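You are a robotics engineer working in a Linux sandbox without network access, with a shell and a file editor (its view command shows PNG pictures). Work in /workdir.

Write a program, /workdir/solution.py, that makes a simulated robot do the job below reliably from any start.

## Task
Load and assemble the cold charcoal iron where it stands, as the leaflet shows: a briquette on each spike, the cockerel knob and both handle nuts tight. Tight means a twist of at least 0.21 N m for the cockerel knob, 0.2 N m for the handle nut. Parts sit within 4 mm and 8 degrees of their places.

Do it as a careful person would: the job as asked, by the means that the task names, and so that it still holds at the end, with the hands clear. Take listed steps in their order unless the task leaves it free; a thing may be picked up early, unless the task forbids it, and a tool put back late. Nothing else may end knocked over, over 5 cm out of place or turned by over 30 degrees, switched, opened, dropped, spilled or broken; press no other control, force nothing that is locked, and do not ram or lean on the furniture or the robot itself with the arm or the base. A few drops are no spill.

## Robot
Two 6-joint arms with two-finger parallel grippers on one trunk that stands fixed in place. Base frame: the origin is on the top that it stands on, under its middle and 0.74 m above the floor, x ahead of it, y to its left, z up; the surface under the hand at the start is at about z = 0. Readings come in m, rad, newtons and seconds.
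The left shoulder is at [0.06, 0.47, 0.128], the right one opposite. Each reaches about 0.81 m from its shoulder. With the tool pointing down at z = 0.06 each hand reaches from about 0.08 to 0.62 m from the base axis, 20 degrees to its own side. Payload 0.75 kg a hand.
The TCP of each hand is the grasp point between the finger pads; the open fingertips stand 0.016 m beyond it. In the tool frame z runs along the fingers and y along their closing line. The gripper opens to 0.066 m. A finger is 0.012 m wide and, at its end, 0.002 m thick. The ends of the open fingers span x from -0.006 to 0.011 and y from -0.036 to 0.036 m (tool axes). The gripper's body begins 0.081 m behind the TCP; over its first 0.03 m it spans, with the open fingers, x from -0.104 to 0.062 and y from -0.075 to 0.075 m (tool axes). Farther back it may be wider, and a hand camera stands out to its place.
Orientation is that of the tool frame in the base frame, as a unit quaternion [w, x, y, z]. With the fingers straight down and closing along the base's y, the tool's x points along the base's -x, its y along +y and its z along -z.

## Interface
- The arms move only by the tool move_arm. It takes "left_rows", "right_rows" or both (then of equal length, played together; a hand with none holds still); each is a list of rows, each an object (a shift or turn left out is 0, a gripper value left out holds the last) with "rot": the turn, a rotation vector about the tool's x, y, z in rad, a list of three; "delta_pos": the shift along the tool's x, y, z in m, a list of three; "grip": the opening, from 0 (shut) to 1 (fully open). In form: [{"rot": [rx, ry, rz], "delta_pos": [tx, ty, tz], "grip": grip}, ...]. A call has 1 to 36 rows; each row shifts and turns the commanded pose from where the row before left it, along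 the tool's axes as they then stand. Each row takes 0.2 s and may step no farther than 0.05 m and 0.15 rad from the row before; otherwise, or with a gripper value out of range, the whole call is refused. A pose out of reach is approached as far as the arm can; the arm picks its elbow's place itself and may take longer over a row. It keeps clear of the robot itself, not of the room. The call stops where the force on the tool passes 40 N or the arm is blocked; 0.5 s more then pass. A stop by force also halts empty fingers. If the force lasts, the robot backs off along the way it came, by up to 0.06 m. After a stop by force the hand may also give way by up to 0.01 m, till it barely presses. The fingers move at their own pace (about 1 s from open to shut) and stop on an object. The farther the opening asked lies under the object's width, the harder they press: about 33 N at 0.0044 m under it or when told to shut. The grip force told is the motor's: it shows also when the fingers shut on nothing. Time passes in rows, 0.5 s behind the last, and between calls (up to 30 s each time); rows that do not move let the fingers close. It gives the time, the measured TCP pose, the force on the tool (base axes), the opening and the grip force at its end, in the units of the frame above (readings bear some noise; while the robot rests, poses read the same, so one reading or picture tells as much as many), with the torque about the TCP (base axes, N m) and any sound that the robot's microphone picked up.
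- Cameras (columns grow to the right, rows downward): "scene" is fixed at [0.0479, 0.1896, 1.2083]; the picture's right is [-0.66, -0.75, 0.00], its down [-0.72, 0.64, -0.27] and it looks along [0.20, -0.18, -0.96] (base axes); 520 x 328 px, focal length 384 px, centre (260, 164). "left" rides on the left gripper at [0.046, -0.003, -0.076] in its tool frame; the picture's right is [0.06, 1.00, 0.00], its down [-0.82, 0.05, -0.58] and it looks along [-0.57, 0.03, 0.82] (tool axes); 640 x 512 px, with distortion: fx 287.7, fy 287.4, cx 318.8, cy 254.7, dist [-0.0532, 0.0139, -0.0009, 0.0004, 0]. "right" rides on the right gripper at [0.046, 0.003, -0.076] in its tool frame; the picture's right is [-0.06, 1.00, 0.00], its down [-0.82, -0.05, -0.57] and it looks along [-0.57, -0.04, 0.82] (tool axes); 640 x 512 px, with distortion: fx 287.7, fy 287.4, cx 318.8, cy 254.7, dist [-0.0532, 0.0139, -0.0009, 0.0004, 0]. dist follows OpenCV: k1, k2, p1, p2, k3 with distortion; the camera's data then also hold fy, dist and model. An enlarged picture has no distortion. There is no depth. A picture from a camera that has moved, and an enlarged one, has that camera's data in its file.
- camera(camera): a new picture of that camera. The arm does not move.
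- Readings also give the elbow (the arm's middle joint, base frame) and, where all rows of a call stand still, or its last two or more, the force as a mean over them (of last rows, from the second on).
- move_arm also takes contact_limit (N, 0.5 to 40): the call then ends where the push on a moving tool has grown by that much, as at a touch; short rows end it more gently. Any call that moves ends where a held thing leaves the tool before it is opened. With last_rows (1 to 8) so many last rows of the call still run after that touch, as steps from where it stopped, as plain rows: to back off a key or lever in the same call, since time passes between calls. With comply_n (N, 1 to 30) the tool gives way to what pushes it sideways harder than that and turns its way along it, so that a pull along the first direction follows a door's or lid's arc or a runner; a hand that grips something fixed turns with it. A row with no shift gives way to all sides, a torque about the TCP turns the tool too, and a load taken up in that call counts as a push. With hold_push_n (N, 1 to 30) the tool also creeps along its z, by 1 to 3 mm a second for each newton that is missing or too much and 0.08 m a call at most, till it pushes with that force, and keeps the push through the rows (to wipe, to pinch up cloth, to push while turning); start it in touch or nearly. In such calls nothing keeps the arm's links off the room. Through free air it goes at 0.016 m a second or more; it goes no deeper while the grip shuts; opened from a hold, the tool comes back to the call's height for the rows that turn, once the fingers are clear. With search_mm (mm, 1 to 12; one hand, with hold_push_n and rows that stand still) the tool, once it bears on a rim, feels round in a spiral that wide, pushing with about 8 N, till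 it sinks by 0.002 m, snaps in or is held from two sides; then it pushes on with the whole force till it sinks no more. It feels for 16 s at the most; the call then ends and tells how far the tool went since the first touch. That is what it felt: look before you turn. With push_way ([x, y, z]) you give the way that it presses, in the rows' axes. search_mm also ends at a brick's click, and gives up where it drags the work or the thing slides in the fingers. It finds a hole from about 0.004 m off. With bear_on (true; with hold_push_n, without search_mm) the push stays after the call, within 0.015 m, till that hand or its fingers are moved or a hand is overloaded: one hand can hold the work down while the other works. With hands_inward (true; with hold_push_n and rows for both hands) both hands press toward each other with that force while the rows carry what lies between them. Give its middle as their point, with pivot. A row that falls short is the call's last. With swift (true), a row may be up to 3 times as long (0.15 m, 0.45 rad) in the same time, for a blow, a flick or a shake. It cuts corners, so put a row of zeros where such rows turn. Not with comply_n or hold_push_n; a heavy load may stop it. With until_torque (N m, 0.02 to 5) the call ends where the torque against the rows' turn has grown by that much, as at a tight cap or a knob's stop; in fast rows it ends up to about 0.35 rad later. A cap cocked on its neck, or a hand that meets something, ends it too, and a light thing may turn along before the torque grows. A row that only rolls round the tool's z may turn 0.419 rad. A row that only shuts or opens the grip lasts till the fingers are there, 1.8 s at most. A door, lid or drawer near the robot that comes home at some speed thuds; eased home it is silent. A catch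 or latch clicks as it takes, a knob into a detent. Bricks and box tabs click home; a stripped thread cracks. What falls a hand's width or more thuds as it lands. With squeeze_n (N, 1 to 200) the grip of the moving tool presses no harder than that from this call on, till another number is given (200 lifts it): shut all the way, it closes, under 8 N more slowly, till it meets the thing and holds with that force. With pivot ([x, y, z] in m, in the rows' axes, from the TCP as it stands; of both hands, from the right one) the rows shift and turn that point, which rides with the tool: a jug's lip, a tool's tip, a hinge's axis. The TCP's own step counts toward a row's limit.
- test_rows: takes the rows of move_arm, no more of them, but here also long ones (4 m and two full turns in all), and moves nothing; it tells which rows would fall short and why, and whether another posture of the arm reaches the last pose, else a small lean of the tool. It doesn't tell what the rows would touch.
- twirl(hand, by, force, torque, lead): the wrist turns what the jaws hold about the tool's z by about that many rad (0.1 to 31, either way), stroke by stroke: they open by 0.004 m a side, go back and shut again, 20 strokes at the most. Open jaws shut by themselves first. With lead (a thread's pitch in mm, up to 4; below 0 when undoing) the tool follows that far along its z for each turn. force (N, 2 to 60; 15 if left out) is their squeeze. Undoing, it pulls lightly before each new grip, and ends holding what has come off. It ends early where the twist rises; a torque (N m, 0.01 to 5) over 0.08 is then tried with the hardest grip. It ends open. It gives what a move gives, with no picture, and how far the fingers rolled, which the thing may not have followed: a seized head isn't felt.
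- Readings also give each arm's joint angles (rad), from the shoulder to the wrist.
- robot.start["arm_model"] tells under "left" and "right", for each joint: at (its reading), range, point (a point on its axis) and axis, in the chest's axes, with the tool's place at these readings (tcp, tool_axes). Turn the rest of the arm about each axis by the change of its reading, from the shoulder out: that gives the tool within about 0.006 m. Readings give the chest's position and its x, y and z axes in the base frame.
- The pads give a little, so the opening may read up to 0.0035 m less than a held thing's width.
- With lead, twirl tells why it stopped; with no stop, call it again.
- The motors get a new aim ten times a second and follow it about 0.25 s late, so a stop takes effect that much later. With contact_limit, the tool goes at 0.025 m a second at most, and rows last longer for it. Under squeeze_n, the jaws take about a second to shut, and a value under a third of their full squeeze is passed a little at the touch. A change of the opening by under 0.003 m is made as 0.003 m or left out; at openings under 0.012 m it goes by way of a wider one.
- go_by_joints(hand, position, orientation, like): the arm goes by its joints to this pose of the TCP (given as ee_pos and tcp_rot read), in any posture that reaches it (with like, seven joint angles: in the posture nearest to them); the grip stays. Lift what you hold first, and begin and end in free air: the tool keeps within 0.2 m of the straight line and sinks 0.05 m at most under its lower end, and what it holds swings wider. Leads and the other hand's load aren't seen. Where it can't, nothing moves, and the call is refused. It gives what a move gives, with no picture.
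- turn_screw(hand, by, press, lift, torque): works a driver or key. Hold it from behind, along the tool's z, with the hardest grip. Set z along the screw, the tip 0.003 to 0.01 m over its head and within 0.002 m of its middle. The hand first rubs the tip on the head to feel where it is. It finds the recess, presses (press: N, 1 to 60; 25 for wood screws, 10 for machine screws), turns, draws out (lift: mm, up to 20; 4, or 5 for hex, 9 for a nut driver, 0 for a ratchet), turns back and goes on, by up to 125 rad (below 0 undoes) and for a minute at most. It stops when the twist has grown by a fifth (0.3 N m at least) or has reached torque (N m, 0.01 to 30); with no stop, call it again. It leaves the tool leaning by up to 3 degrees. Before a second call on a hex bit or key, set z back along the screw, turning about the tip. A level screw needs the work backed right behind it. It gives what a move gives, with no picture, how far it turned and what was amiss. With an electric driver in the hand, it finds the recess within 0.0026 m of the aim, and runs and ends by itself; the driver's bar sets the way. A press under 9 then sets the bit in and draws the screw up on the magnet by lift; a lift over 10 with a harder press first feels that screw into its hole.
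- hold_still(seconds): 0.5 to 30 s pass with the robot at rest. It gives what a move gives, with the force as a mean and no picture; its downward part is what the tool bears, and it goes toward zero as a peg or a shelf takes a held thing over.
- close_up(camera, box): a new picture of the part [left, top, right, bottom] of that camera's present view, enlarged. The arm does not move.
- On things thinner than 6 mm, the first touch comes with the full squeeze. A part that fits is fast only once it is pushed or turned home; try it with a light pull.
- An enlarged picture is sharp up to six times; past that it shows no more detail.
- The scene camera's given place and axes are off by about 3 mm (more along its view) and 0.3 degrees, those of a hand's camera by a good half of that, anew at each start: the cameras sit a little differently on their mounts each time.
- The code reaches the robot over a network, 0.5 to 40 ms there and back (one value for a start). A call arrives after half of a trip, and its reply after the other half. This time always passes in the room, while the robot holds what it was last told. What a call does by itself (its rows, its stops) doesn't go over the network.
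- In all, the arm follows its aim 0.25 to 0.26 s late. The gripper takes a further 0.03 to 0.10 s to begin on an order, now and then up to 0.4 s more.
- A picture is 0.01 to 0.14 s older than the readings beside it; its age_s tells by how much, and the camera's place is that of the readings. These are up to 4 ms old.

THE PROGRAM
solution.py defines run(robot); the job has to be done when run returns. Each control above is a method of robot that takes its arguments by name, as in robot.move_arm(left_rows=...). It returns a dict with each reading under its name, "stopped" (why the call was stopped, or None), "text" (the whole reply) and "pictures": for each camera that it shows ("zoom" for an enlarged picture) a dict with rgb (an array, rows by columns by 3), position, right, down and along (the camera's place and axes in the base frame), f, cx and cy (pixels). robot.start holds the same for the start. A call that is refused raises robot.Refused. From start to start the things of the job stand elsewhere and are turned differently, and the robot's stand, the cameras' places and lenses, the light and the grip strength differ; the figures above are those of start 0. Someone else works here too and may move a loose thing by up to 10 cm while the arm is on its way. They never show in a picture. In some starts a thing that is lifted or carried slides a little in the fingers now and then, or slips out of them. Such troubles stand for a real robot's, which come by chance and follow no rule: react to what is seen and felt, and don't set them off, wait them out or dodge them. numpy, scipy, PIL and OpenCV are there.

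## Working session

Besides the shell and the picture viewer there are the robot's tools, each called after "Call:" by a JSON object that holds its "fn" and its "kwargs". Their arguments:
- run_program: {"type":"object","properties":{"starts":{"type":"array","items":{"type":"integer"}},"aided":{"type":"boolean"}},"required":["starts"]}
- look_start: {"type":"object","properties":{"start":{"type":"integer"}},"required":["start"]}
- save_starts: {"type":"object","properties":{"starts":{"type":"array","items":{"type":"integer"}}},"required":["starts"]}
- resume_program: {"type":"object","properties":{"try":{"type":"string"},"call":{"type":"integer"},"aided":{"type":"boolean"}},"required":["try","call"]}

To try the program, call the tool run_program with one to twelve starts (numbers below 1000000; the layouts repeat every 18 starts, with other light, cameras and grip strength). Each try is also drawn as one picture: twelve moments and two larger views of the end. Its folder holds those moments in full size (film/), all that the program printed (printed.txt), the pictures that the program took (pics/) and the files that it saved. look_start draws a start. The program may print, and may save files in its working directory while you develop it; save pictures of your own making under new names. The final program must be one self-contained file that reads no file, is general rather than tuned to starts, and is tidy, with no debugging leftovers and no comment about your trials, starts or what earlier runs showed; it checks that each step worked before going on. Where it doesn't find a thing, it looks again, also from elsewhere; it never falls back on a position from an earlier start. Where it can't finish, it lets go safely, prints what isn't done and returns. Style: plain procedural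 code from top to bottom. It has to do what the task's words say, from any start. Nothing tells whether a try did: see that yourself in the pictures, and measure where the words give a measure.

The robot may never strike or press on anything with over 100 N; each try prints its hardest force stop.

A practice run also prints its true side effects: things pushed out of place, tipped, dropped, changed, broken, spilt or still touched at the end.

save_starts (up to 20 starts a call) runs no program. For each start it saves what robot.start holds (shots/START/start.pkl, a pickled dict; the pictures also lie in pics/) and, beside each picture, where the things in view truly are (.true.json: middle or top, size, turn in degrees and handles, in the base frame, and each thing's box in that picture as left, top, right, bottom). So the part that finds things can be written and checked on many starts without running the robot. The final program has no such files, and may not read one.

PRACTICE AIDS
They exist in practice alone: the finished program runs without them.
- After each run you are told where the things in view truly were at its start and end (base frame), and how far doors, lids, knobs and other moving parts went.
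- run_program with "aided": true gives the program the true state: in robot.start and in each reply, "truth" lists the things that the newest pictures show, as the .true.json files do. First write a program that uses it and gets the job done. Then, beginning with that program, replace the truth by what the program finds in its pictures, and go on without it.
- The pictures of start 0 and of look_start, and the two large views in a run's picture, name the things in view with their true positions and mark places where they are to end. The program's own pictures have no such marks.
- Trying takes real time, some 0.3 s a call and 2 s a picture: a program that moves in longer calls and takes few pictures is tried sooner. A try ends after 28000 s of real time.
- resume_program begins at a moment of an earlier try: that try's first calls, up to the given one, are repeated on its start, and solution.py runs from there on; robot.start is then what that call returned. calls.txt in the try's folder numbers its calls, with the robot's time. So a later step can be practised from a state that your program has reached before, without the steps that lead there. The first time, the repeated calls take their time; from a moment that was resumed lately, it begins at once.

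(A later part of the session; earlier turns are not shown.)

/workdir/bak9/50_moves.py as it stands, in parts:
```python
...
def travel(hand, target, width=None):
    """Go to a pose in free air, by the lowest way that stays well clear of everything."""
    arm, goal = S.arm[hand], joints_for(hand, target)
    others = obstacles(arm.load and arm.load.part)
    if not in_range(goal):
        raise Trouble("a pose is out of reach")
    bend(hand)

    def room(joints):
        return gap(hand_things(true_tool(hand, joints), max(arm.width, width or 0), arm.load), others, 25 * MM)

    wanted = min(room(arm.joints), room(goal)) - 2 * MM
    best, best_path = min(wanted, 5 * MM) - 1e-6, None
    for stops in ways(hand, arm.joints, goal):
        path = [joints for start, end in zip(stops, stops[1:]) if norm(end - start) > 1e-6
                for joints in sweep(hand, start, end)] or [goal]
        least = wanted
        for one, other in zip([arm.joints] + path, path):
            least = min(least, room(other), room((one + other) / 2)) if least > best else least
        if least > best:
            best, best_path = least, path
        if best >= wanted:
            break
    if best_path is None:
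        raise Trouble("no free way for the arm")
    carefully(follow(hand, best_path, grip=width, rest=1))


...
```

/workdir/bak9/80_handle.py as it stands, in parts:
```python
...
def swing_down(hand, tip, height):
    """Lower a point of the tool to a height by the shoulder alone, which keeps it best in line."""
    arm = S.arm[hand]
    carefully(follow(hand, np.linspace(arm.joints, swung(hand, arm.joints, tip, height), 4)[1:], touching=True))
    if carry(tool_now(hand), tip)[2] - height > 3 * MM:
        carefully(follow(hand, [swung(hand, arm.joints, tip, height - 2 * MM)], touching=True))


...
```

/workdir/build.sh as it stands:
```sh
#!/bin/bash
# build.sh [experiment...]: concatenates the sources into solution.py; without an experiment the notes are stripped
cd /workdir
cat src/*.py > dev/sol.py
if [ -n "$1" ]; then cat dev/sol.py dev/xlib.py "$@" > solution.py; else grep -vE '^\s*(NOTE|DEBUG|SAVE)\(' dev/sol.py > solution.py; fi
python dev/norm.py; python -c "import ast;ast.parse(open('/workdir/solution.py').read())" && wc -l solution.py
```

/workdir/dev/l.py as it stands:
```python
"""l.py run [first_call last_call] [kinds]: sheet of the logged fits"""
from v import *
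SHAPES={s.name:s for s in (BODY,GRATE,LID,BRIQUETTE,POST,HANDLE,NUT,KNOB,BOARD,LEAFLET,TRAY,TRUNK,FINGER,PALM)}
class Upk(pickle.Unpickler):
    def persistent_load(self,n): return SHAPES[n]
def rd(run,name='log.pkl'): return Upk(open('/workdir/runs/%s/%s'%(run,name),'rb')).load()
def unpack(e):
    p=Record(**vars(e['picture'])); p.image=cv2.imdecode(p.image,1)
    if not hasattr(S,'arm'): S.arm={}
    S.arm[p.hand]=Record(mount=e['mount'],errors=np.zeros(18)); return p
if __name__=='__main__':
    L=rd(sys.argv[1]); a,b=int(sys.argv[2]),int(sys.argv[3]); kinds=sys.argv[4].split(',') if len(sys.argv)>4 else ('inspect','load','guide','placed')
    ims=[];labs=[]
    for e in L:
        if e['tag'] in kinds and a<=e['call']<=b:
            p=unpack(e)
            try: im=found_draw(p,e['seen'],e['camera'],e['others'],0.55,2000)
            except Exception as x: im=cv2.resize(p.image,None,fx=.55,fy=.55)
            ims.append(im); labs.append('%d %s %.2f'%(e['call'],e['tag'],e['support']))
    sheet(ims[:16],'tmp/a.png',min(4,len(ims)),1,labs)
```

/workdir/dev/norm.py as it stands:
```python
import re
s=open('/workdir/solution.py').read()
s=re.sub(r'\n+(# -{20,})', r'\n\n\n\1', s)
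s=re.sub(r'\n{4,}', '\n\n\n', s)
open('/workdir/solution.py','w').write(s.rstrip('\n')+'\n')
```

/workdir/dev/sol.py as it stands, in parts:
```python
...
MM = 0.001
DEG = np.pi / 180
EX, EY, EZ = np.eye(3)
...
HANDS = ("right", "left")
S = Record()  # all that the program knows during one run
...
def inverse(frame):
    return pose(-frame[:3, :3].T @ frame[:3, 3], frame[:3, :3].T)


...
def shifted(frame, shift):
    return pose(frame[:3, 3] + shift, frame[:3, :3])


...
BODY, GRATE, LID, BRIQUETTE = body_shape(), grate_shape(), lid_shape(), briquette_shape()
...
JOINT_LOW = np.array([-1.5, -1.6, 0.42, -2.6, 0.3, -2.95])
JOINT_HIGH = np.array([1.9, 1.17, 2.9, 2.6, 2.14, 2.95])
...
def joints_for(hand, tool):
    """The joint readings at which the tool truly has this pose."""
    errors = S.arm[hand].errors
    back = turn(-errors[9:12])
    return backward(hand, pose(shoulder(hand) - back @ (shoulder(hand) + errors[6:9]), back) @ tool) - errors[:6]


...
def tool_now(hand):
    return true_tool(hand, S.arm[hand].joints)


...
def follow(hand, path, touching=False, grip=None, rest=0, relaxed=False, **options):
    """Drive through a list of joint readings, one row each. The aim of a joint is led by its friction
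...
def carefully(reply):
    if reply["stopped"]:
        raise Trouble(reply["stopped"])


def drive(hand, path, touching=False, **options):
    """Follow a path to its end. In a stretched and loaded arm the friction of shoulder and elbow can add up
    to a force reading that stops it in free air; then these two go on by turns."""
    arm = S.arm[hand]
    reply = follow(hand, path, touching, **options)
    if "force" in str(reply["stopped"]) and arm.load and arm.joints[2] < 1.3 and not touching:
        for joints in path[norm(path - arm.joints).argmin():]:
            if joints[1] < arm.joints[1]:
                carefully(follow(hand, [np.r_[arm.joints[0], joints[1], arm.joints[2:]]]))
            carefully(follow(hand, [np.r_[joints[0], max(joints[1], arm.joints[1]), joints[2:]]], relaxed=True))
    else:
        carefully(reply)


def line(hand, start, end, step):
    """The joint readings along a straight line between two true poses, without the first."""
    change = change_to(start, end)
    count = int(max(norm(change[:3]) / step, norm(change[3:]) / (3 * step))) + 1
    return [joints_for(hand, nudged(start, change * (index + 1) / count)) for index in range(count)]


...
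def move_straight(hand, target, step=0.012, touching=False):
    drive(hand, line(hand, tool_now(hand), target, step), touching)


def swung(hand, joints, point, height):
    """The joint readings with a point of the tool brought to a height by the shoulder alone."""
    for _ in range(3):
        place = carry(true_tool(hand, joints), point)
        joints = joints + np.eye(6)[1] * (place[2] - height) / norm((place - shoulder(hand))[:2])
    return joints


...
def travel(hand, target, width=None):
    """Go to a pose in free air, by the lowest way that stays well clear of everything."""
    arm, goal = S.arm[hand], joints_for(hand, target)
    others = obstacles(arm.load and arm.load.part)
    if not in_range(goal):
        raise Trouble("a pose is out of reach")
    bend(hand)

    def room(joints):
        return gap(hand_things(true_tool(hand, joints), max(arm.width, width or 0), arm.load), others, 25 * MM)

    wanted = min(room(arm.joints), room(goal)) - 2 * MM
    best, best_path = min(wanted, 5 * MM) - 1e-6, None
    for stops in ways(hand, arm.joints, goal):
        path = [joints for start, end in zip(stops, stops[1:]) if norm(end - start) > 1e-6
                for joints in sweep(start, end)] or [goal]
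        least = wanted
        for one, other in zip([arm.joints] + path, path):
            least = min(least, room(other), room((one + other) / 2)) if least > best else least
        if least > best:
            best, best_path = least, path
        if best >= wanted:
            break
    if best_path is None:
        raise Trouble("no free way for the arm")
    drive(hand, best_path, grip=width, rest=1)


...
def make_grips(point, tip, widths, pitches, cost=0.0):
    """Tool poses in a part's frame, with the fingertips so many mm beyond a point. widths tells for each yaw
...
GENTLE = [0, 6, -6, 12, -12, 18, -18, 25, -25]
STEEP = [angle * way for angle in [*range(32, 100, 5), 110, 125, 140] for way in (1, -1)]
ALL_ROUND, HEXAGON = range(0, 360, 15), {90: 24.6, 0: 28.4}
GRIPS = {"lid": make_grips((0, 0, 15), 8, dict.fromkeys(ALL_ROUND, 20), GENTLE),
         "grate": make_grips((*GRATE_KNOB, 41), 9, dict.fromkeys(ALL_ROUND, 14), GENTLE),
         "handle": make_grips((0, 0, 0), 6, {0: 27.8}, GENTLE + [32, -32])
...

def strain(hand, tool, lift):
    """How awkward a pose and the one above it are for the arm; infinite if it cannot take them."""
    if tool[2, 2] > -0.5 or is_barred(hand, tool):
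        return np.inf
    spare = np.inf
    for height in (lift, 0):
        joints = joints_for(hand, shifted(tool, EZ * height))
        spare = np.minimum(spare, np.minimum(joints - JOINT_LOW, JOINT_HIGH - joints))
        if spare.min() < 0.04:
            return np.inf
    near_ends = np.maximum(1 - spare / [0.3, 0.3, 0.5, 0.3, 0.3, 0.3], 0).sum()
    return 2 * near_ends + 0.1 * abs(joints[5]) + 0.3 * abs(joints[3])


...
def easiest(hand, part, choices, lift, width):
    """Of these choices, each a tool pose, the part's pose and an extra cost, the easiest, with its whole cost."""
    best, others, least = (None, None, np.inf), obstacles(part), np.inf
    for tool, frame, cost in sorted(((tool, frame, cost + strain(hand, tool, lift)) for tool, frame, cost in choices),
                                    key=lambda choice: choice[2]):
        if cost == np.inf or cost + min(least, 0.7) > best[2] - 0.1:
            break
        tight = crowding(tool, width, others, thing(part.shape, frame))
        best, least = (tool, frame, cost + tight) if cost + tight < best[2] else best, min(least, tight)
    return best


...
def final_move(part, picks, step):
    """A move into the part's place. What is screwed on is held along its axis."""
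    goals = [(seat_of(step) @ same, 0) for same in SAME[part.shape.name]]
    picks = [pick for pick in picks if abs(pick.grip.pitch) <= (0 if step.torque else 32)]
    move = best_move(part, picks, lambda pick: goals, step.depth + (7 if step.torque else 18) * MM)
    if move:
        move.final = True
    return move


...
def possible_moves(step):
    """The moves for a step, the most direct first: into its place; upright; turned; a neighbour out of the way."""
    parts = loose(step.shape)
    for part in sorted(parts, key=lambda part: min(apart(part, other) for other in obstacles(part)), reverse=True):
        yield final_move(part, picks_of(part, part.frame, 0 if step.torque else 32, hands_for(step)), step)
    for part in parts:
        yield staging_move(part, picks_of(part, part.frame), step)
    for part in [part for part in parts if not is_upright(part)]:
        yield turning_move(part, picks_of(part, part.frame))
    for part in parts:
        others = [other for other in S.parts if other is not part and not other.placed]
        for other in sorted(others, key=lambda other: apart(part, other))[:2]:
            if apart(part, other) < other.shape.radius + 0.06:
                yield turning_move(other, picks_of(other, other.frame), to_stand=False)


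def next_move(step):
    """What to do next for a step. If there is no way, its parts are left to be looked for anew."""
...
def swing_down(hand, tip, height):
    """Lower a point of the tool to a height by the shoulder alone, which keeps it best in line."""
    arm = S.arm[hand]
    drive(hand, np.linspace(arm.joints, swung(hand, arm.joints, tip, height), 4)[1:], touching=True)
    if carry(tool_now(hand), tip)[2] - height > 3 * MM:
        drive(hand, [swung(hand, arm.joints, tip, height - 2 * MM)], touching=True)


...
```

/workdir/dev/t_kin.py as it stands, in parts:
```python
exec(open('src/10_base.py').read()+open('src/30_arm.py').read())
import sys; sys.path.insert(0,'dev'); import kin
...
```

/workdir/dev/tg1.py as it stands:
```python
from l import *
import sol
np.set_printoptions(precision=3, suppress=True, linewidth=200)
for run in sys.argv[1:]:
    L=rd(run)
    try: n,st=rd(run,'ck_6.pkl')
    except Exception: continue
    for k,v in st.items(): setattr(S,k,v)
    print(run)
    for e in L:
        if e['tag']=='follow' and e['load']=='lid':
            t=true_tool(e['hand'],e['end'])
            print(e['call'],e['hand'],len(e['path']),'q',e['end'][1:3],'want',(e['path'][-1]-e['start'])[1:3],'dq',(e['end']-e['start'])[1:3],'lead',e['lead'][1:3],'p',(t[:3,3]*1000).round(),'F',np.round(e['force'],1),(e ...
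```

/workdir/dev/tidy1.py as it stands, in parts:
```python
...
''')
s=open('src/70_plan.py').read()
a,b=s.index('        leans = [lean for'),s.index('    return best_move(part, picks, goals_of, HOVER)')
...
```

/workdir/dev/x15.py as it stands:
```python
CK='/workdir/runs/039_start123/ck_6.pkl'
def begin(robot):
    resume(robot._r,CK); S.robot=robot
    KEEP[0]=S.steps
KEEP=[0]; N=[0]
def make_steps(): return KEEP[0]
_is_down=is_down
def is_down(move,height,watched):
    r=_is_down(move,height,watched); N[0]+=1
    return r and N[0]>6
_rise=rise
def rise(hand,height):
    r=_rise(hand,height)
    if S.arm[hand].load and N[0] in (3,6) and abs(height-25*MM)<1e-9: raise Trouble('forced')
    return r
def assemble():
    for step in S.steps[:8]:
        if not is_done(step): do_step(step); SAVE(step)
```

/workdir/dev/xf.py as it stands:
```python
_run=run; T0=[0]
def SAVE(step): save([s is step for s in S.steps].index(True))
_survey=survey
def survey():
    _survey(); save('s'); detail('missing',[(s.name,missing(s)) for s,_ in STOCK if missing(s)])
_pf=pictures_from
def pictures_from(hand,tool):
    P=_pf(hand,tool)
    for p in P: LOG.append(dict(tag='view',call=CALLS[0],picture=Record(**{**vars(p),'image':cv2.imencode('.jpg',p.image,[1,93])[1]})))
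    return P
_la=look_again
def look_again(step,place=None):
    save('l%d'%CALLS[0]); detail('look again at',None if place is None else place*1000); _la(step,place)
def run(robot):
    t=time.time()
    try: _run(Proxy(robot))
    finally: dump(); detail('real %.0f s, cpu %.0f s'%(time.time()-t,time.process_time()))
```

```bash
cd /workdir && export OMP_NUM_THREADS=1 && for f in 30_arm 50_moves 80_handle 85_screw 88_recover; do cp src/$f.py tmp/$f.drive.py; done && python - <<'EOF'
import re
def sub(path, old, new):
    s=open(path).read()
    assert old in s, (path, old)
    open(path,'w').write(s.replace(old,new))
s=open('src/30_arm.py').read()
a=s.index('def drive('); b=s.index('def line(')
s=s[:a]+s[b:]
s=s.replace('''    drive(hand, line(hand, tool_now(hand), target, step), touching)''','''    carefully(follow(hand, line(hand, tool_now(hand), target, step), touching))''')
open('src/30_arm.py','w').write(s)
sub('src/50_moves.py','drive(hand, best_path, grip=width, rest=1)','carefully(follow(hand, best_path, grip=width, rest=1))')
sub('src/80_handle.py','drive(hand, np.linspace(arm.joints, swung(hand, arm.joints, tip, height), 4)[1:], touching=True)','carefully(follow(hand, np.linspace(arm.joints, swung(hand, arm.joints, tip, height), 4)[1:], touching=True))')
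sub('src/80_handle.py','drive(hand, [swung(hand, arm.joints, tip, height - 2 * MM)], touching=True)','carefully(follow(hand, [swung(hand, arm.joints, tip, height - 2 * MM)], touching=True))')
p='src/70_plan.py'
sub(p,'make_grips((0, 0, 15), 8, dict.fromkeys(ALL_ROUND, 20), GENTLE),','make_grips((0, 0, 15), 8, dict.fromkeys(range(0, 360, 10), 20), GENTLE + [31, -31, 36, -36]),')
sub(p,'ALL_ROUND, HEXAGON = range(0, 360, 15), {90: 24.6, 0: 28.4}','HEXAGON = {90: 24.6, 0: 28.4}')
sub(p,'dict.fromkeys(ALL_ROUND, 14)','dict.fromkeys(range(0, 360, 15), 14)')
sub(p,'(0 if step.torque else 32)]','(0 if step.torque else 36)]')
sub(p,'0 if step.torque else 32, hands_for','0 if step.torque else 36, hands_for')
sub(p,'''def strain(hand, tool, lift):
    """How awkward a pose and the one above it are for the arm; infinite if it cannot take them."""''','''def strain(hand, tool, lift, heavy=False):
    """How awkward a pose and the one above it are for the arm; infinite if it cannot take them.
    A heavy part is best held with the elbow well bent, or else friction reads as a force that stops the arm."""''')
sub(p,'''    spare = np.inf
    for height in (lift, 0):
        joints = joints_for(hand, shifted(tool, EZ * height))
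        spare = np.minimum(spare, np.minimum(joints - JOINT_LOW, JOINT_HIGH - joints))
''','''    spare, stretch = np.inf, 0
    for height in (lift, 0):
        joints = joints_for(hand, shifted(tool, EZ * height))
        spare = np.minimum(spare, np.minimum(joints - JOINT_LOW, JOINT_HIGH - joints))
        stretch = max(stretch, 1.15 - joints[2])
''')
sub(p,'return 2 * near_ends + 0.1 * abs(joints[5]) + 0.3 * abs(joints[3])','return 2 * near_ends + 0.1 * abs(joints[5]) + 0.3 * abs(joints[3]) + 15 * heavy * stretch')
sub(p,'''    for tool, frame, cost in sorted(((tool, frame, cost + strain(hand, tool, lift)) for tool, frame, cost in choices),
                                    key=lambda choice: choice[2]):
''','''    rated = [(tool, frame, cost + strain(hand, tool, lift, part.shape in (LID, GRATE))) for tool, frame, cost in choices]
    for tool, frame, cost in sorted(rated, key=lambda choice: choice[2]):
''')
EOF
cat > dev/tg7.py <<'EOF'
from l import *
import sol
for run in sys.argv[1:]:
  out=[]
  for idx in (0,7):
    try: n,st=rd(run,'ck_6.pkl' if idx else 'ck_s.pkl')
    except Exception: continue
    for k,v in st.items(): setattr(S,k,v)
    for h in HANDS: S.arm[h].barred=[]
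    step=S.steps[idx]; t0=time.time(); m=next_move(step); g=m.grip
    q=joints_for(m.hand,shifted(m.goal@inverse(m.held),EZ*(step.depth+6*MM))); q0=joints_for(m.hand,m.tool)
    out.append('%s %s %s pitch %d yaw %.0f cost %.1f e %.2f pick q %s %.0fs'%(step.name,m.hand[0],m.final,g.pitch,np.arctan2(-g.frame[1,0],-g.frame[0,0])/DEG,m.cost,q[2],q0[3:].round(1),time.time()-t0))
  print(run,' || '.join(out),flush=True)
EOF
python dev/tg7.py 039_start123 038_start123 $(cd runs; ls -d 031_start* 030_start* | head -18); awk 'length>120{print FILENAME": "FNR}' src/*.py
```

```text
039_start123 lid l True pitch 36 yaw -90 cost 4.4 e 1.05 pick q [-1.   0.6 -1.5] 1s
038_start123 grate l True pitch -25 yaw 45 cost 1.3 e 1.20 pick q [ 0.3  1.3 -2.5] 0s
030_start20 grate l True pitch -25 yaw 15 cost 1.6 e 1.17 pick q [-0.5  1.2  2.4] 0s || lid l True pitch -36 yaw 80 cost 4.5 e 1.16 pick q [-1.   0.5  1.4] 1s
030_start21 grate l True pitch -6 yaw 60 cost 0.3 e 1.19 pick q [ 0.1  0.8 -0.1] 0s || lid l True pitch 36 yaw -90 cost 2.8 e 1.45 pick q [-1.   0.5 -1.4] 1s
030_start23 grate l True pitch -25 yaw 45 cost 1.3 e 1.20 pick q [-0.6  0.8  1.8] 0s || lid l True pitch 36 yaw -90 cost 4.5 e 1.05 pick q [-1.   0.6 -1.5] 1s
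030_start24 grate l True pitch 25 yaw 180 cost 1.3 e 1.19 pick q [-0.2  1.4 -0.5] 0s || lid l True pitch 36 yaw -90 cost 4.0 e 1.08 pick q [-0.9  0.6 -1.6] 1s
030_start25 grate l True pitch -25 yaw 45 cost 1.4 e 1.18 pick q [-0.6  0.6  1.1] 0s || lid l True pitch -36 yaw 80 cost 4.3 e 1.18 pick q [-1.   0.5  1.4] 1s
030_start27 grate l True pitch 25 yaw 180 cost 1.6 e 1.17 pick q [0.6 0.6 1.8] 0s || lid l True pitch 36 yaw -90 cost 4.3 e 1.06 pick q [-0.9  0.6 -1.5] 1s
030_start29 grate l True pitch -25 yaw 45 cost 1.5 e 1.19 pick q [-0.6  0.6  1.2] 0s || lid l True pitch 36 yaw -90 cost 4.4 e 1.05 pick q [-1.   0.6 -1.5] 1s
030_start30 grate l True pitch 12 yaw -90 cost 0.9 e 1.17 pick q [-0.2  1.1 -0.5] 0s || lid l True pitch 36 yaw -90 cost 2.6 e 1.44 pick q [-1.   0.6 -1.3] 1s
030_start31 grate l True pitch 25 yaw 180 cost 1.6 e 1.19 pick q [-0.   1.4 -0.1] 0s || lid l True pitch 36 yaw -90 cost 3.9 e 1.08 pick q [-0.9  0.6 -1.6] 1s
030_start33 grate l True pitch -25 yaw 45 cost 1.3 e 1.20 pick q [ 0.3  1.3 -2.5] 0s || lid l True pitch 36 yaw -90 cost 4.6 e 1.06 pick q [-1.   0.6 -1.5] 1s
030_start34 grate l True pitch 25 yaw 180 cost 1.5 e 1.16 pick q [-0.3  1.3 -0.5] 0s || lid l True pitch 36 yaw -90 cost 4.1 e 1.05 pick q [-0.9  0.6 -1.5] 1s
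030_start35 grate l True pitch -25 yaw 15 cost 1.5 e 1.23 pick q [ 0.6  0.8 -1.6] 0s || lid l True pitch 36 yaw -90 cost 4.3 e 1.07 pick q [-0.9  0.6 -1.5] 1s
031_start36 grate l True pitch -25 yaw 15 cost 1.5 e 1.20 pick q [-0.3  1.3  2.5] 0s || lid l True pitch 36 yaw -90 cost 4.3 e 1.04 pick q [-0.9  0.6 -1.5] 1s
031_start37 grate l True pitch -25 yaw 15 cost 1.4 e 1.20 pick q [ 0.5  0.6 -1.2] 0s || lid l True pitch -36 yaw 80 cost 5.0 e 1.18 pick q [-1.1  0.4  1.4] 1s
031_start38 grate l True pitch -25 yaw 30 cost 1.7 e 1.18 pick q [-0.4  1.3  2.6] 0s || lid l True pitch -36 yaw 80 cost 4.7 e 1.16 pick q [-1.   0.5  1.3] 1s
031_start39 grate l True pitch -6 yaw 60 cost 0.3 e 1.19 pick q [ 0.1  0.8 -0.1] 0s || lid l True pitch -6 yaw 90 cost 3.0 e 1.20 pick q [-0.   0.8  0.7] 1s
031_start40 grate l True pitch -25 yaw 15 cost 1.5 e 1.18 pick q [ 0.6  0.8 -1.5] 0s || lid l True pitch -36 yaw 80 cost 4.0 e 1.17 pick q [-0.9  0.5  1.4] 1s
031_start42 grate l True pitch 25 yaw 180 cost 1.3 e 1.18 pick q [-0.2  1.4 -0.5] 0s || lid l True pitch 36 yaw -90 cost 4.3 e 1.07 pick q [-0.9  0.6 -1.6] 1s
src/70_plan.py: 81
src/85_screw.py: 62
```

```bash
cd /workdir && python - <<'EOF'
def sub(path, old, new):
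    s=open(path).read()
    assert old in s, (path, old)
    open(path,'w').write(s.replace(old,new))
sub('src/70_plan.py','''    rated = [(tool, frame, cost + strain(hand, tool, lift, part.shape in (LID, GRATE))) for tool, frame, cost in choices]
''','''    heavy = part.shape in (LID, GRATE)
    rated = [(tool, frame, cost + strain(hand, tool, lift, heavy)) for tool, frame, cost in choices]
''')
EOF
./build.sh dev/x15.py dev/xf.py
```

```text
2125 solution.py
```

Call:
{"fn": "resume_program", "kwargs": {"try": "039_start123", "call": 534}}

```text
start 123: the program ran to its end; ended at 937 s after 191 calls; force stops 1, the hardest at 40 N; side effects: none; picture: runs/041_start123/film.png
truly, at the start (base frame, m): fire grate middle [0.226, 0.237, 0.033], turned 131.0 degrees; charcoal briquette middle [0.231, -0.233, 0.029], turned -145.0 degrees; charcoal briquette middle [0.094, -0.312, 0.021], turned 145.0 degrees; charcoal briquette middle [0.178, -0.398, 0.012], turned 52.0 degrees; charcoal briquette middle [0.31, -0.225, 0.029], turned -90.0 degrees; charcoal briquette middle [0.341, -0.405, 0.029], turned -159.0 degrees; charcoal briquette middle [0.272, -0.369, 0.029], turned -93.0 degrees; iron lid middle [0.422, 0.177, 0.056], turned -90.0 degrees; handle post middle [0.481, -0.181, 0.036], turned -64.0 degrees; handle post middle [0.436, -0.206, 0.036], turned -104.0 degrees; wooden handle middle [0.385, -0.285, 0.018], turned -90.0 degrees; cockerel knob middle [0.512, -0.045, 0.015], turned 86.0 degrees; handle nut middle [0.439, -0.25, 0.016], turned 52.0 degrees; handle nut middle [0.475, -0.403, 0.016], turned -141.0 degrees; teal t-shirt middle [0.389, 0.459, 0.036], its own corners (two of the hem, then the upper outer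 ends) [[0.385, 0.538, 0.005], [0.393, 0.466, 0.005], [0.291, 0.41, 0.005], [0.466, 0.514, 0.005]], the middle of its top edge [0.366, 0.375, 0.009], 21% lying open; washing tray middle [0.38, 0.462, 0.03], turned -90.0 degrees
truly, at the end (base frame, m): iron lid middle [0.325, -0.058, 0.122], turned -90.0 degrees; handle post middle [0.481, -0.181, 0.036], turned -64.0 degrees; handle post middle [0.436, -0.206, 0.036], turned -104.0 degrees; wooden handle middle [0.385, -0.285, 0.018], turned -90.0 degrees; cockerel knob middle [0.512, -0.045, 0.015], turned 86.0 degrees; handle nut middle [0.439, -0.25, 0.016], turned 52.0 degrees; handle nut middle [0.475, -0.403, 0.016], turned -141.0 degrees; teal t-shirt middle [0.389, 0.459, 0.036], its own corners (two of the hem, then the upper outer ends) [[0.385, 0.538, 0.005], [0.393, 0.466, 0.005], [0.291, 0.41, 0.005], [0.466, 0.514, 0.005]], the middle of its top edge [0.366, 0.375, 0.009], 21% lying open; washing tray middle [0.38, 0.462, 0.03], turned -90.0 degrees; leaflet middle [0.443, 0.832, 0.453], turned -90.0 degrees
lid: forced
lid: stopped in row 2 (left hand): the force on the tool passed its limit at 40 N (the readings are from after the stop); the commanded pose is now the measured one
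lid: forced
Not done: cockerel knob, rear post, front post, handle, rear nut, front nut
```

```bash
cd /workdir && export OMP_NUM_THREADS=1 && cp runs/039_start123/ck_6.pkl runs/041_start123/ && grep -E "MOVE|lid|guide|TROUBLE" runs/041_start123/detail.txt | cut -c1-110; python dev/tg1.py 041_start123 | cut -c1-150 | awk '{split($0,a,"F \\["); print}' | grep -v "want \[0. 0.\]" | head -70
```

```text
[534] MOVE lid left pitch 36 cost 4.4 [422. 195.   8.] tilt 0 FINAL
[538] inspect lid [ 0.3 -0.6 -0.2 -0.1  0.1 -0.1] sup 0.99 len 705
[545] grip lid [ 0.1  0.4 -0.3] [-0.3  0.5  0.2  0.   0.2 -0.2] 19.7
[547] load lid [ 1.2 -0.  -0.  -0.1  0.7 -0.2] sup 0.99 len 555
[549] guide body [-0.2  0.6 -0.   0.   0.  -0. ] sup 0.99 len 552
[551] load lid [-3.   0.   4.   0.  -0.1  0. ] sup 0.99 len 575
[555] entry lid [-0.7 -0.1 -5.1]
[556] load lid [-0. -0.  0.  0.  0.  0.] sup 1.00 len 571
[559] load lid [ 0.  -0.   0.   0.2  0.1 -0.1] sup 0.99 len 572
[570] entry lid [ 1.3  1.3 -3.1]
[571] load lid [-0.  0.  0.  0. -0.  0.] sup 0.99 len 566
[574] load lid [ 0.  -0.   0.   0.2  0.1 -0. ] sup 0.99 len 571
[581] entry lid [ 0.1  1.  -5.6]
[582] load lid [ 0. -0.  0.  0.  0.  0.] sup 1.00 len 565
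[584] TROUBLE forced
[599] MOVE lid left pitch 36 cost 4.3 [424. 195.   8.] tilt 0 FINAL
[601] inspect lid [ 0.1 -0.2 -0.3 -0.  -0.   0.2] sup 0.99 len 646
[607] grip lid [-0.1  0.2 -0.7] [-0.7 -0.9  0.2  0.4 -0.1  0.3] 19.7
[609] load lid [ 1.2 -0.1 -0.1  0.1  0.5  0.2] sup 0.98 len 556
[611] guide body [ 0.1 -0.1  0.1 -0.  -0.  -0. ] sup 0.99 len 568
[613] load lid [ 0. -0.  0. -0.  0. -0.] sup 1.00 len 556
[617] entry lid [-0.3  0.8 -7.4]
[618] load lid [-0.  -0.   0.   0.   0.1  0. ] sup 1.00 len 550
[621] load lid [ 0.1 -0.1  0.1  0.5  0.5 -0.2] sup 0.99 len 557
[622] TROUBLE stopped in row 2 (left hand): the force on the tool passed its limit at 40 N (the readings are f
[638] MOVE lid left pitch 36 cost 4.4 [425. 196.   7.] tilt 0 FINAL
[640] inspect lid [-0.2 -0.6  0.6  0.   0.  -0. ] sup 0.99 len 614
[647] grip lid [-0.  -0.5  0.5] [ 0.9  0.5 -0.6 -0.4  0.2 -0.1] 19.7
[649] load lid [ 0.8  0.1  0.4 -0.8  1.1 -0.4] sup 1.00 len 558
[651] guide body [-0.  -0.1 -0.  -0.   0.  -0. ] sup 0.99 len 537
[653] load lid [ 0. -0.  0.  0.  0. -0.] sup 1.00 len 558
[663] entry lid [ 0.4 -0.4 -8.3]
[664] load lid [-0. -0. -0. -0.  0.  0.] sup 0.99 len 553
[667] load lid [ 0.  0.  0.  0. -0. -0.] sup 1.00 len 558
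[678] entry lid [ 0.1  1.6 -4.1]
[679] load lid [-0. -0. -0.  0. -0.  0.] sup 1.00 len 553
[681] TROUBLE forced
[696] MOVE lid left pitch 36 cost 4.3 [426. 199.   7.] tilt 0 FINAL
[698] inspect lid [-0.1 -0.5  0.1  0.1  0.1 -0.1] sup 1.00 len 616
[706] grip lid [ 0.1 -0.6 -0.3] [ 0.2  0.4  0.6 -0.   0.2 -0.1] 19.7
[708] load lid [ 1.1  0.  -0.  -0.4  0.8 -0.3] sup 0.99 len 561
[710] guide body [ 0.1 -0.   0.1 -0.  -0.   0. ] sup 0.99 len 554
[712] load lid [ 0. -0. -0. -0. -0.  0.] sup 0.99 len 559
[717] entry lid [-0.2  0.5 -7. ]
[718] load lid [-0.  -0.   0.   0.1  0.1  0.1] sup 0.99 len 556
[719] seat lid [ 0.2  0.2  0.5  0.1 -0.1  0. ]
[720] load lid [-0.   0.1  0.1 -0.3 -0.1 -0. ] sup 0.99 len 536
[723] placed lid [-0.4  0.1  0.3  0.  -0.   0. ] sup 0.99 len 575
041_start123
546 left 3 q [0.239 2.006] want [-0.076 -0.032] dq [-0.062 -0.02 ] lead [-0.01  -0.006] p [415. 197.  55.] F [  1.7  -1.2 -15.2] 
548 left 22 q [0.46  1.241] want [ 0.224 -0.76 ] dq [ 0.221 -0.765] lead [-0.012 -0.006] p [242.  -9. 172.] F [-1.4 16.6 -9.5] 
550 left 7 q [0.67  1.018] want [ 0.21  -0.214] dq [ 0.21  -0.222] lead [ 0.014 -0.001] p [325. -38. 131.] F [-4.6 17.2 -6. ] 
552 left 2 q [0.676 1.028] want [0.006 0.018] dq [0.006 0.009] lead [0.016 0.006] p [322. -41. 124.] F [ 0.4 -2.2 -1.4] 
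555 left 3 q [0.697 1.032] want [0.028 0.   ] dq [0.02  0.004] lead [-0.001 -0.   ] p [320. -41. 110.] F [ 1.1 -2.1  0.4] 
557 left 3 q [0.684 1.032] want [-0.022 -0.003] dq [-0.013  0.   ] lead [ 0.024 -0.004] p [320. -41. 117.] F [  2.1  -7.3 -12.5] 
558 left 3 q [0.675 0.964] want [-0.012 -0.063] dq [-0.009 -0.068] lead [-0.016 -0.006] p [319. -42. 143.] F [  1.3  -4.9 -13.8] 
560 left 3 q [0.668 1.037] want [-0.002  0.076] dq [-0.007  0.073] lead [-0.016 -0.001] p [318. -41. 124.] F [  5.2 -24.6  -5.8] 
566 left 1 q [0.667 1.056] want [-0.001  0.018] dq [-0.001  0.021] lead [0.006 0.002] p [321. -41. 120.] F [  4.8 -19.5  -4.1] 
569 left 3 q [0.677 1.058] want [0.023 0.   ] dq [ 0.011 -0.   ] lead [ 0.    -0.005] p [322. -40. 114.] F [-4.1 13.  -5.3] 
570 left 1 q [0.682 1.056] want [0.016 0.   ] dq [ 0.004 -0.002] lead [ 0.027 -0.005] p [322. -39. 112.] F [-5.4 18.9 -7.3] 
572 left 3 q [0.671 1.038] want [-0.01  -0.024] dq [-0.011 -0.018] lead [ 0.027 -0.003] p [319. -39. 123.] F [  2.   -5.6 -14. ] 
573 left 3 q [0.653 0.978] want [-0.011 -0.065] dq [-0.017 -0.06 ] lead [-0.012 -0.006] p [318. -38. 150.] F [  0.9  -5.4 -13.3] 
575 left 4 q [0.66 1.03] want [0.016 0.068] dq [0.007 0.052] lead [-0.009 -0.006] p [322. -41. 132.] F [-0.3 -1.3  0.1] 
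576 left 1 q [0.661 1.065] want [0.002 0.03 ] dq [0.002 0.036] lead [0.016 0.006] p [321. -40. 120.] F [-0.2 -1.1 -0.9] 
581 left 3 q [0.681 1.064] want [0.023 0.   ] dq [ 0.02  -0.002] lead [-0.    -0.006] p [321. -39. 110.] F [-2.9  9.1 -3. ] 
583 left 3 q [0.681 1.036] want [-0.014 -0.025] dq [-0.001 -0.028] lead [ 0.019 -0.004] p [321. -40. 118.] F [  1.8  -4.8 -14.4] 
584 left 3 q [0.662 0.985] want [-0.012 -0.063] dq [-0.019 -0.051] lead [-0.016 -0.003] p [321. -38. 143.] F [  2.2  -4.9 -13.9] 
586 left 24 q [0.188 1.985] want [-0.456  0.997] dq [-0.473  1.001] lead [0.008 0.001] p [417. 195.  80.] F [-0.8 -1.1  0.9] 
587 left 12 q [0.292 2.013] want [0.101 0.036] dq [0.105 0.028] lead [0.012 0.003] p [420. 194.  35.] F [ 0.1 -0.9 -0.3] 
608 left 3 q [0.243 2.005] want [-0.076 -0.032] dq [-0.066 -0.012] lead [ 0.002 -0.002] p [416. 198.  54.] F [  2.4  -1.2 -16.2] 
610 left 22 q [0.457 1.244] want [ 0.218 -0.755] dq [ 0.214 -0.761] lead [-0.012 -0.006] p [241.  -8. 172.] F [-1.2 17.7 -8.9] 
612 left 8 q [0.671 1.021] want [ 0.212 -0.217] dq [ 0.215 -0.224] lead [ 0.014 -0.001] p [323. -40. 129.] F [-2.8  8.3 -4.9] 
614 left 2 q [0.678 1.04 ] want [0.005 0.032] dq [0.007 0.019] lead [0.014 0.006] p [322. -42. 119.] F [ 0.6 -2.2 -0.6] 
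617 left 3 q [0.706 1.04 ] want [0.029 0.   ] dq [0.028 0.   ] lead [-0.002  0.   ] p [321. -40. 103.] F [-1.2  2.3 -0.7] 
619 left 3 q [0.69  1.046] want [-0.032  0.006] dq [-0.016  0.006] lead [0.017 0.   ] p [320. -40. 110.] F [  5.  -14.4 -11. ] 
620 left 3 q [0.688 0.999] want [-0.014 -0.059] dq [-0.002 -0.047] lead [-0.016  0.006] p [319. -39. 125.] F [  4.9 -18.3 -15.9] 
622 left 2 q [0.687 1.019] want [-0.018  0.061] dq [-0.001  0.02 ] lead [-0.016 -0.006] p [317. -39. 118.] F [-5.2 20.6 -7.6] stopped in row 2 
624 left 2 q [0.689 0.984] want [-0.006 -0.031] dq [ 0.    -0.033] lead [-0.001  0.001] p [316. -39. 127.] F [ -0.4   4.9 -12.1] 
625 left 26 q [0.231 1.986] want [-0.468  0.994] dq [-0.458  1.002] lead [-0.016 -0.004] p [419. 196.  65.] F [ 0.1 -2.1  0.5] 
626 left 9 q [0.308 2.013] want [0.075 0.03 ] dq [0.077 0.027] lead [ 0.002 -0.002] p [420. 195.  29.] F [-4.4  0.8  6.5] 
648 left 3 q [0.254 1.986] want [-0.075 -0.031] dq [-0.06  -0.023] lead [-0.004 -0.   ] p [416. 197.  54.] F [  1.2  -1.  -15.1] 
650 left 22 q [0.46  1.234] want [ 0.207 -0.737] dq [ 0.206 -0.752] lead [-0.012 -0.006] p [241.  -9. 173.] F [-1.6 17.7 -9.4] 
652 left 7 q [0.675 1.02 ] want [ 0.209 -0.207] dq [ 0.215 -0.214] lead [0.014 0.006] p [323. -42. 128.] F [-5.5 20.8 -9. ] 
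654 left 2 q [0.689 1.021] want [0.016 0.006] dq [0.014 0.001] lead [0.011 0.006] p [321. -41. 118.] F [-0.1 -1.4 -0.3] 
657 left 1 q [0.69  1.037] want [-0.006  0.025] dq [-0.     0.023] lead [-0.001  0.006] p [320. -41. 112.] F [  6.6 -22.6  -6.3] 
663 left 3 q [0.714 1.03 ] want [0.024 0.   ] dq [ 0.025 -0.   ] lead [0.001 0.006] p [321. -41. 101.] F [-3.3 14.  -4.4] 
665 left 3 q [0.692 1.016] want [-0.025 -0.011] dq [-0.022 -0.014] lead [0.015 0.006] p [321. -42. 118.] F [  3.9 -14.5 -10.5] 
666 left 3 q [0.689 0.948] want [-0.011 -0.064] dq [-0.003 -0.068] lead [-0.016 -0.004] p [321. -42. 140.] F [  2.8  -5.5 -13.5] 
668 left 4 q [0.679 1.014] want [0.002 0.078] dq [-0.01   0.066] lead [-0.016 -0.002] p [320. -42. 126.] F [  4.1 -13.3  -3. ] 
669 left 1 q [0.679 1.059] want [0.005 0.025] dq [0.    0.045] lead [0.004 0.006] p [319. -39. 112.] F [  2.2 -10.1  -2.8] 
677 left 3 q [0.689 1.063] want [0.02 0.  ] dq [0.012 0.   ] lead [ 0.002 -0.005] p [320. -39. 106.] F [-4.5 18.2 -7.3] 
678 left 1 q [0.69  1.063] want [0.011 0.   ] dq [ 0.001 -0.   ] lead [ 0.024 -0.005] p [320. -39. 105.] F [-2.9  9.3 -4.2] 
680 left 3 q [0.691 1.019] want [-0.002 -0.044] dq [ 0.001 -0.044] lead [ 0.026 -0.004] p [319. -41. 118.] F [-2.5 13.6 -9.4] 
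681 left 3 q [0.683 0.951] want [-0.011 -0.064] dq [-0.008 -0.068] lead [ 0.011 -0.006] p [319. -40. 142.] F [  1.9  -5.7 -12.8] 
683 left 24 q [0.22  1.966] want [-0.456  1.02 ] dq [-0.462  1.014] lead [0.001 0.004] p [421. 196.  74.] F [-1.1  0.4 -1.8] 
684 left 11 q [0.31  2.009] want [0.091 0.043] dq [0.09  0.043] lead [0.012 0.006] p [421. 198.  30.] F [ 0.6 -0.6  2.1] 
707 left 3 q [0.251 1.997] want [-0.075 -0.032] dq [-0.058 -0.016] lead [ 0.001 -0.001] p [417. 203.  53.] F [  2.9  -2.  -15. ] 
709 left 22 q [0.462 1.235] want [ 0.21  -0.747] dq [ 0.211 -0.761] lead [-0.012 -0.006] p [239. -12. 173.] F [-1.9 18.2 -9.5] 
711 left 7 q [0.661 1.028] want [ 0.208 -0.209] dq [ 0.199 -0.207] lead [0.014 0.006] p [323. -38. 133.] F [-4.2 17.3 -6.6] 
713 left 3 q [0.688 1.028] want [0.023 0.009] dq [ 0.027 -0.001] lead [0.016 0.005] p [321. -42. 118.] F [-2.2 11.7 -4.8] 
717 left 3 q [0.709 1.032] want [0.022 0.   ] dq [0.02  0.001] lead [-0.006 -0.003] p [320. -41. 103.] F [-0.5  3.7 -3. ] 
719 left 2 q [0.7   1.079] want [-0.009  0.051] dq [-0.01   0.048] lead [ 0.018 -0.004] p [320. -40.  96.] F [  5.4 -22.7  -3.3] 
```

```bash
cd /workdir && ./build.sh && wc -l solution.py && awk 'length>120' solution.py | wc -l && python dev/lint.py; grep -nE "NOTE|DEBUG|SAVE|truth|pickle|open\(" solution.py | head; ls runs | tail -5
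```

```text
2017 solution.py
2017 solution.py
0
unused top: ['run']
unread fields set()
037_start123
038_start123
039_start123
040_start123
041_start123
```

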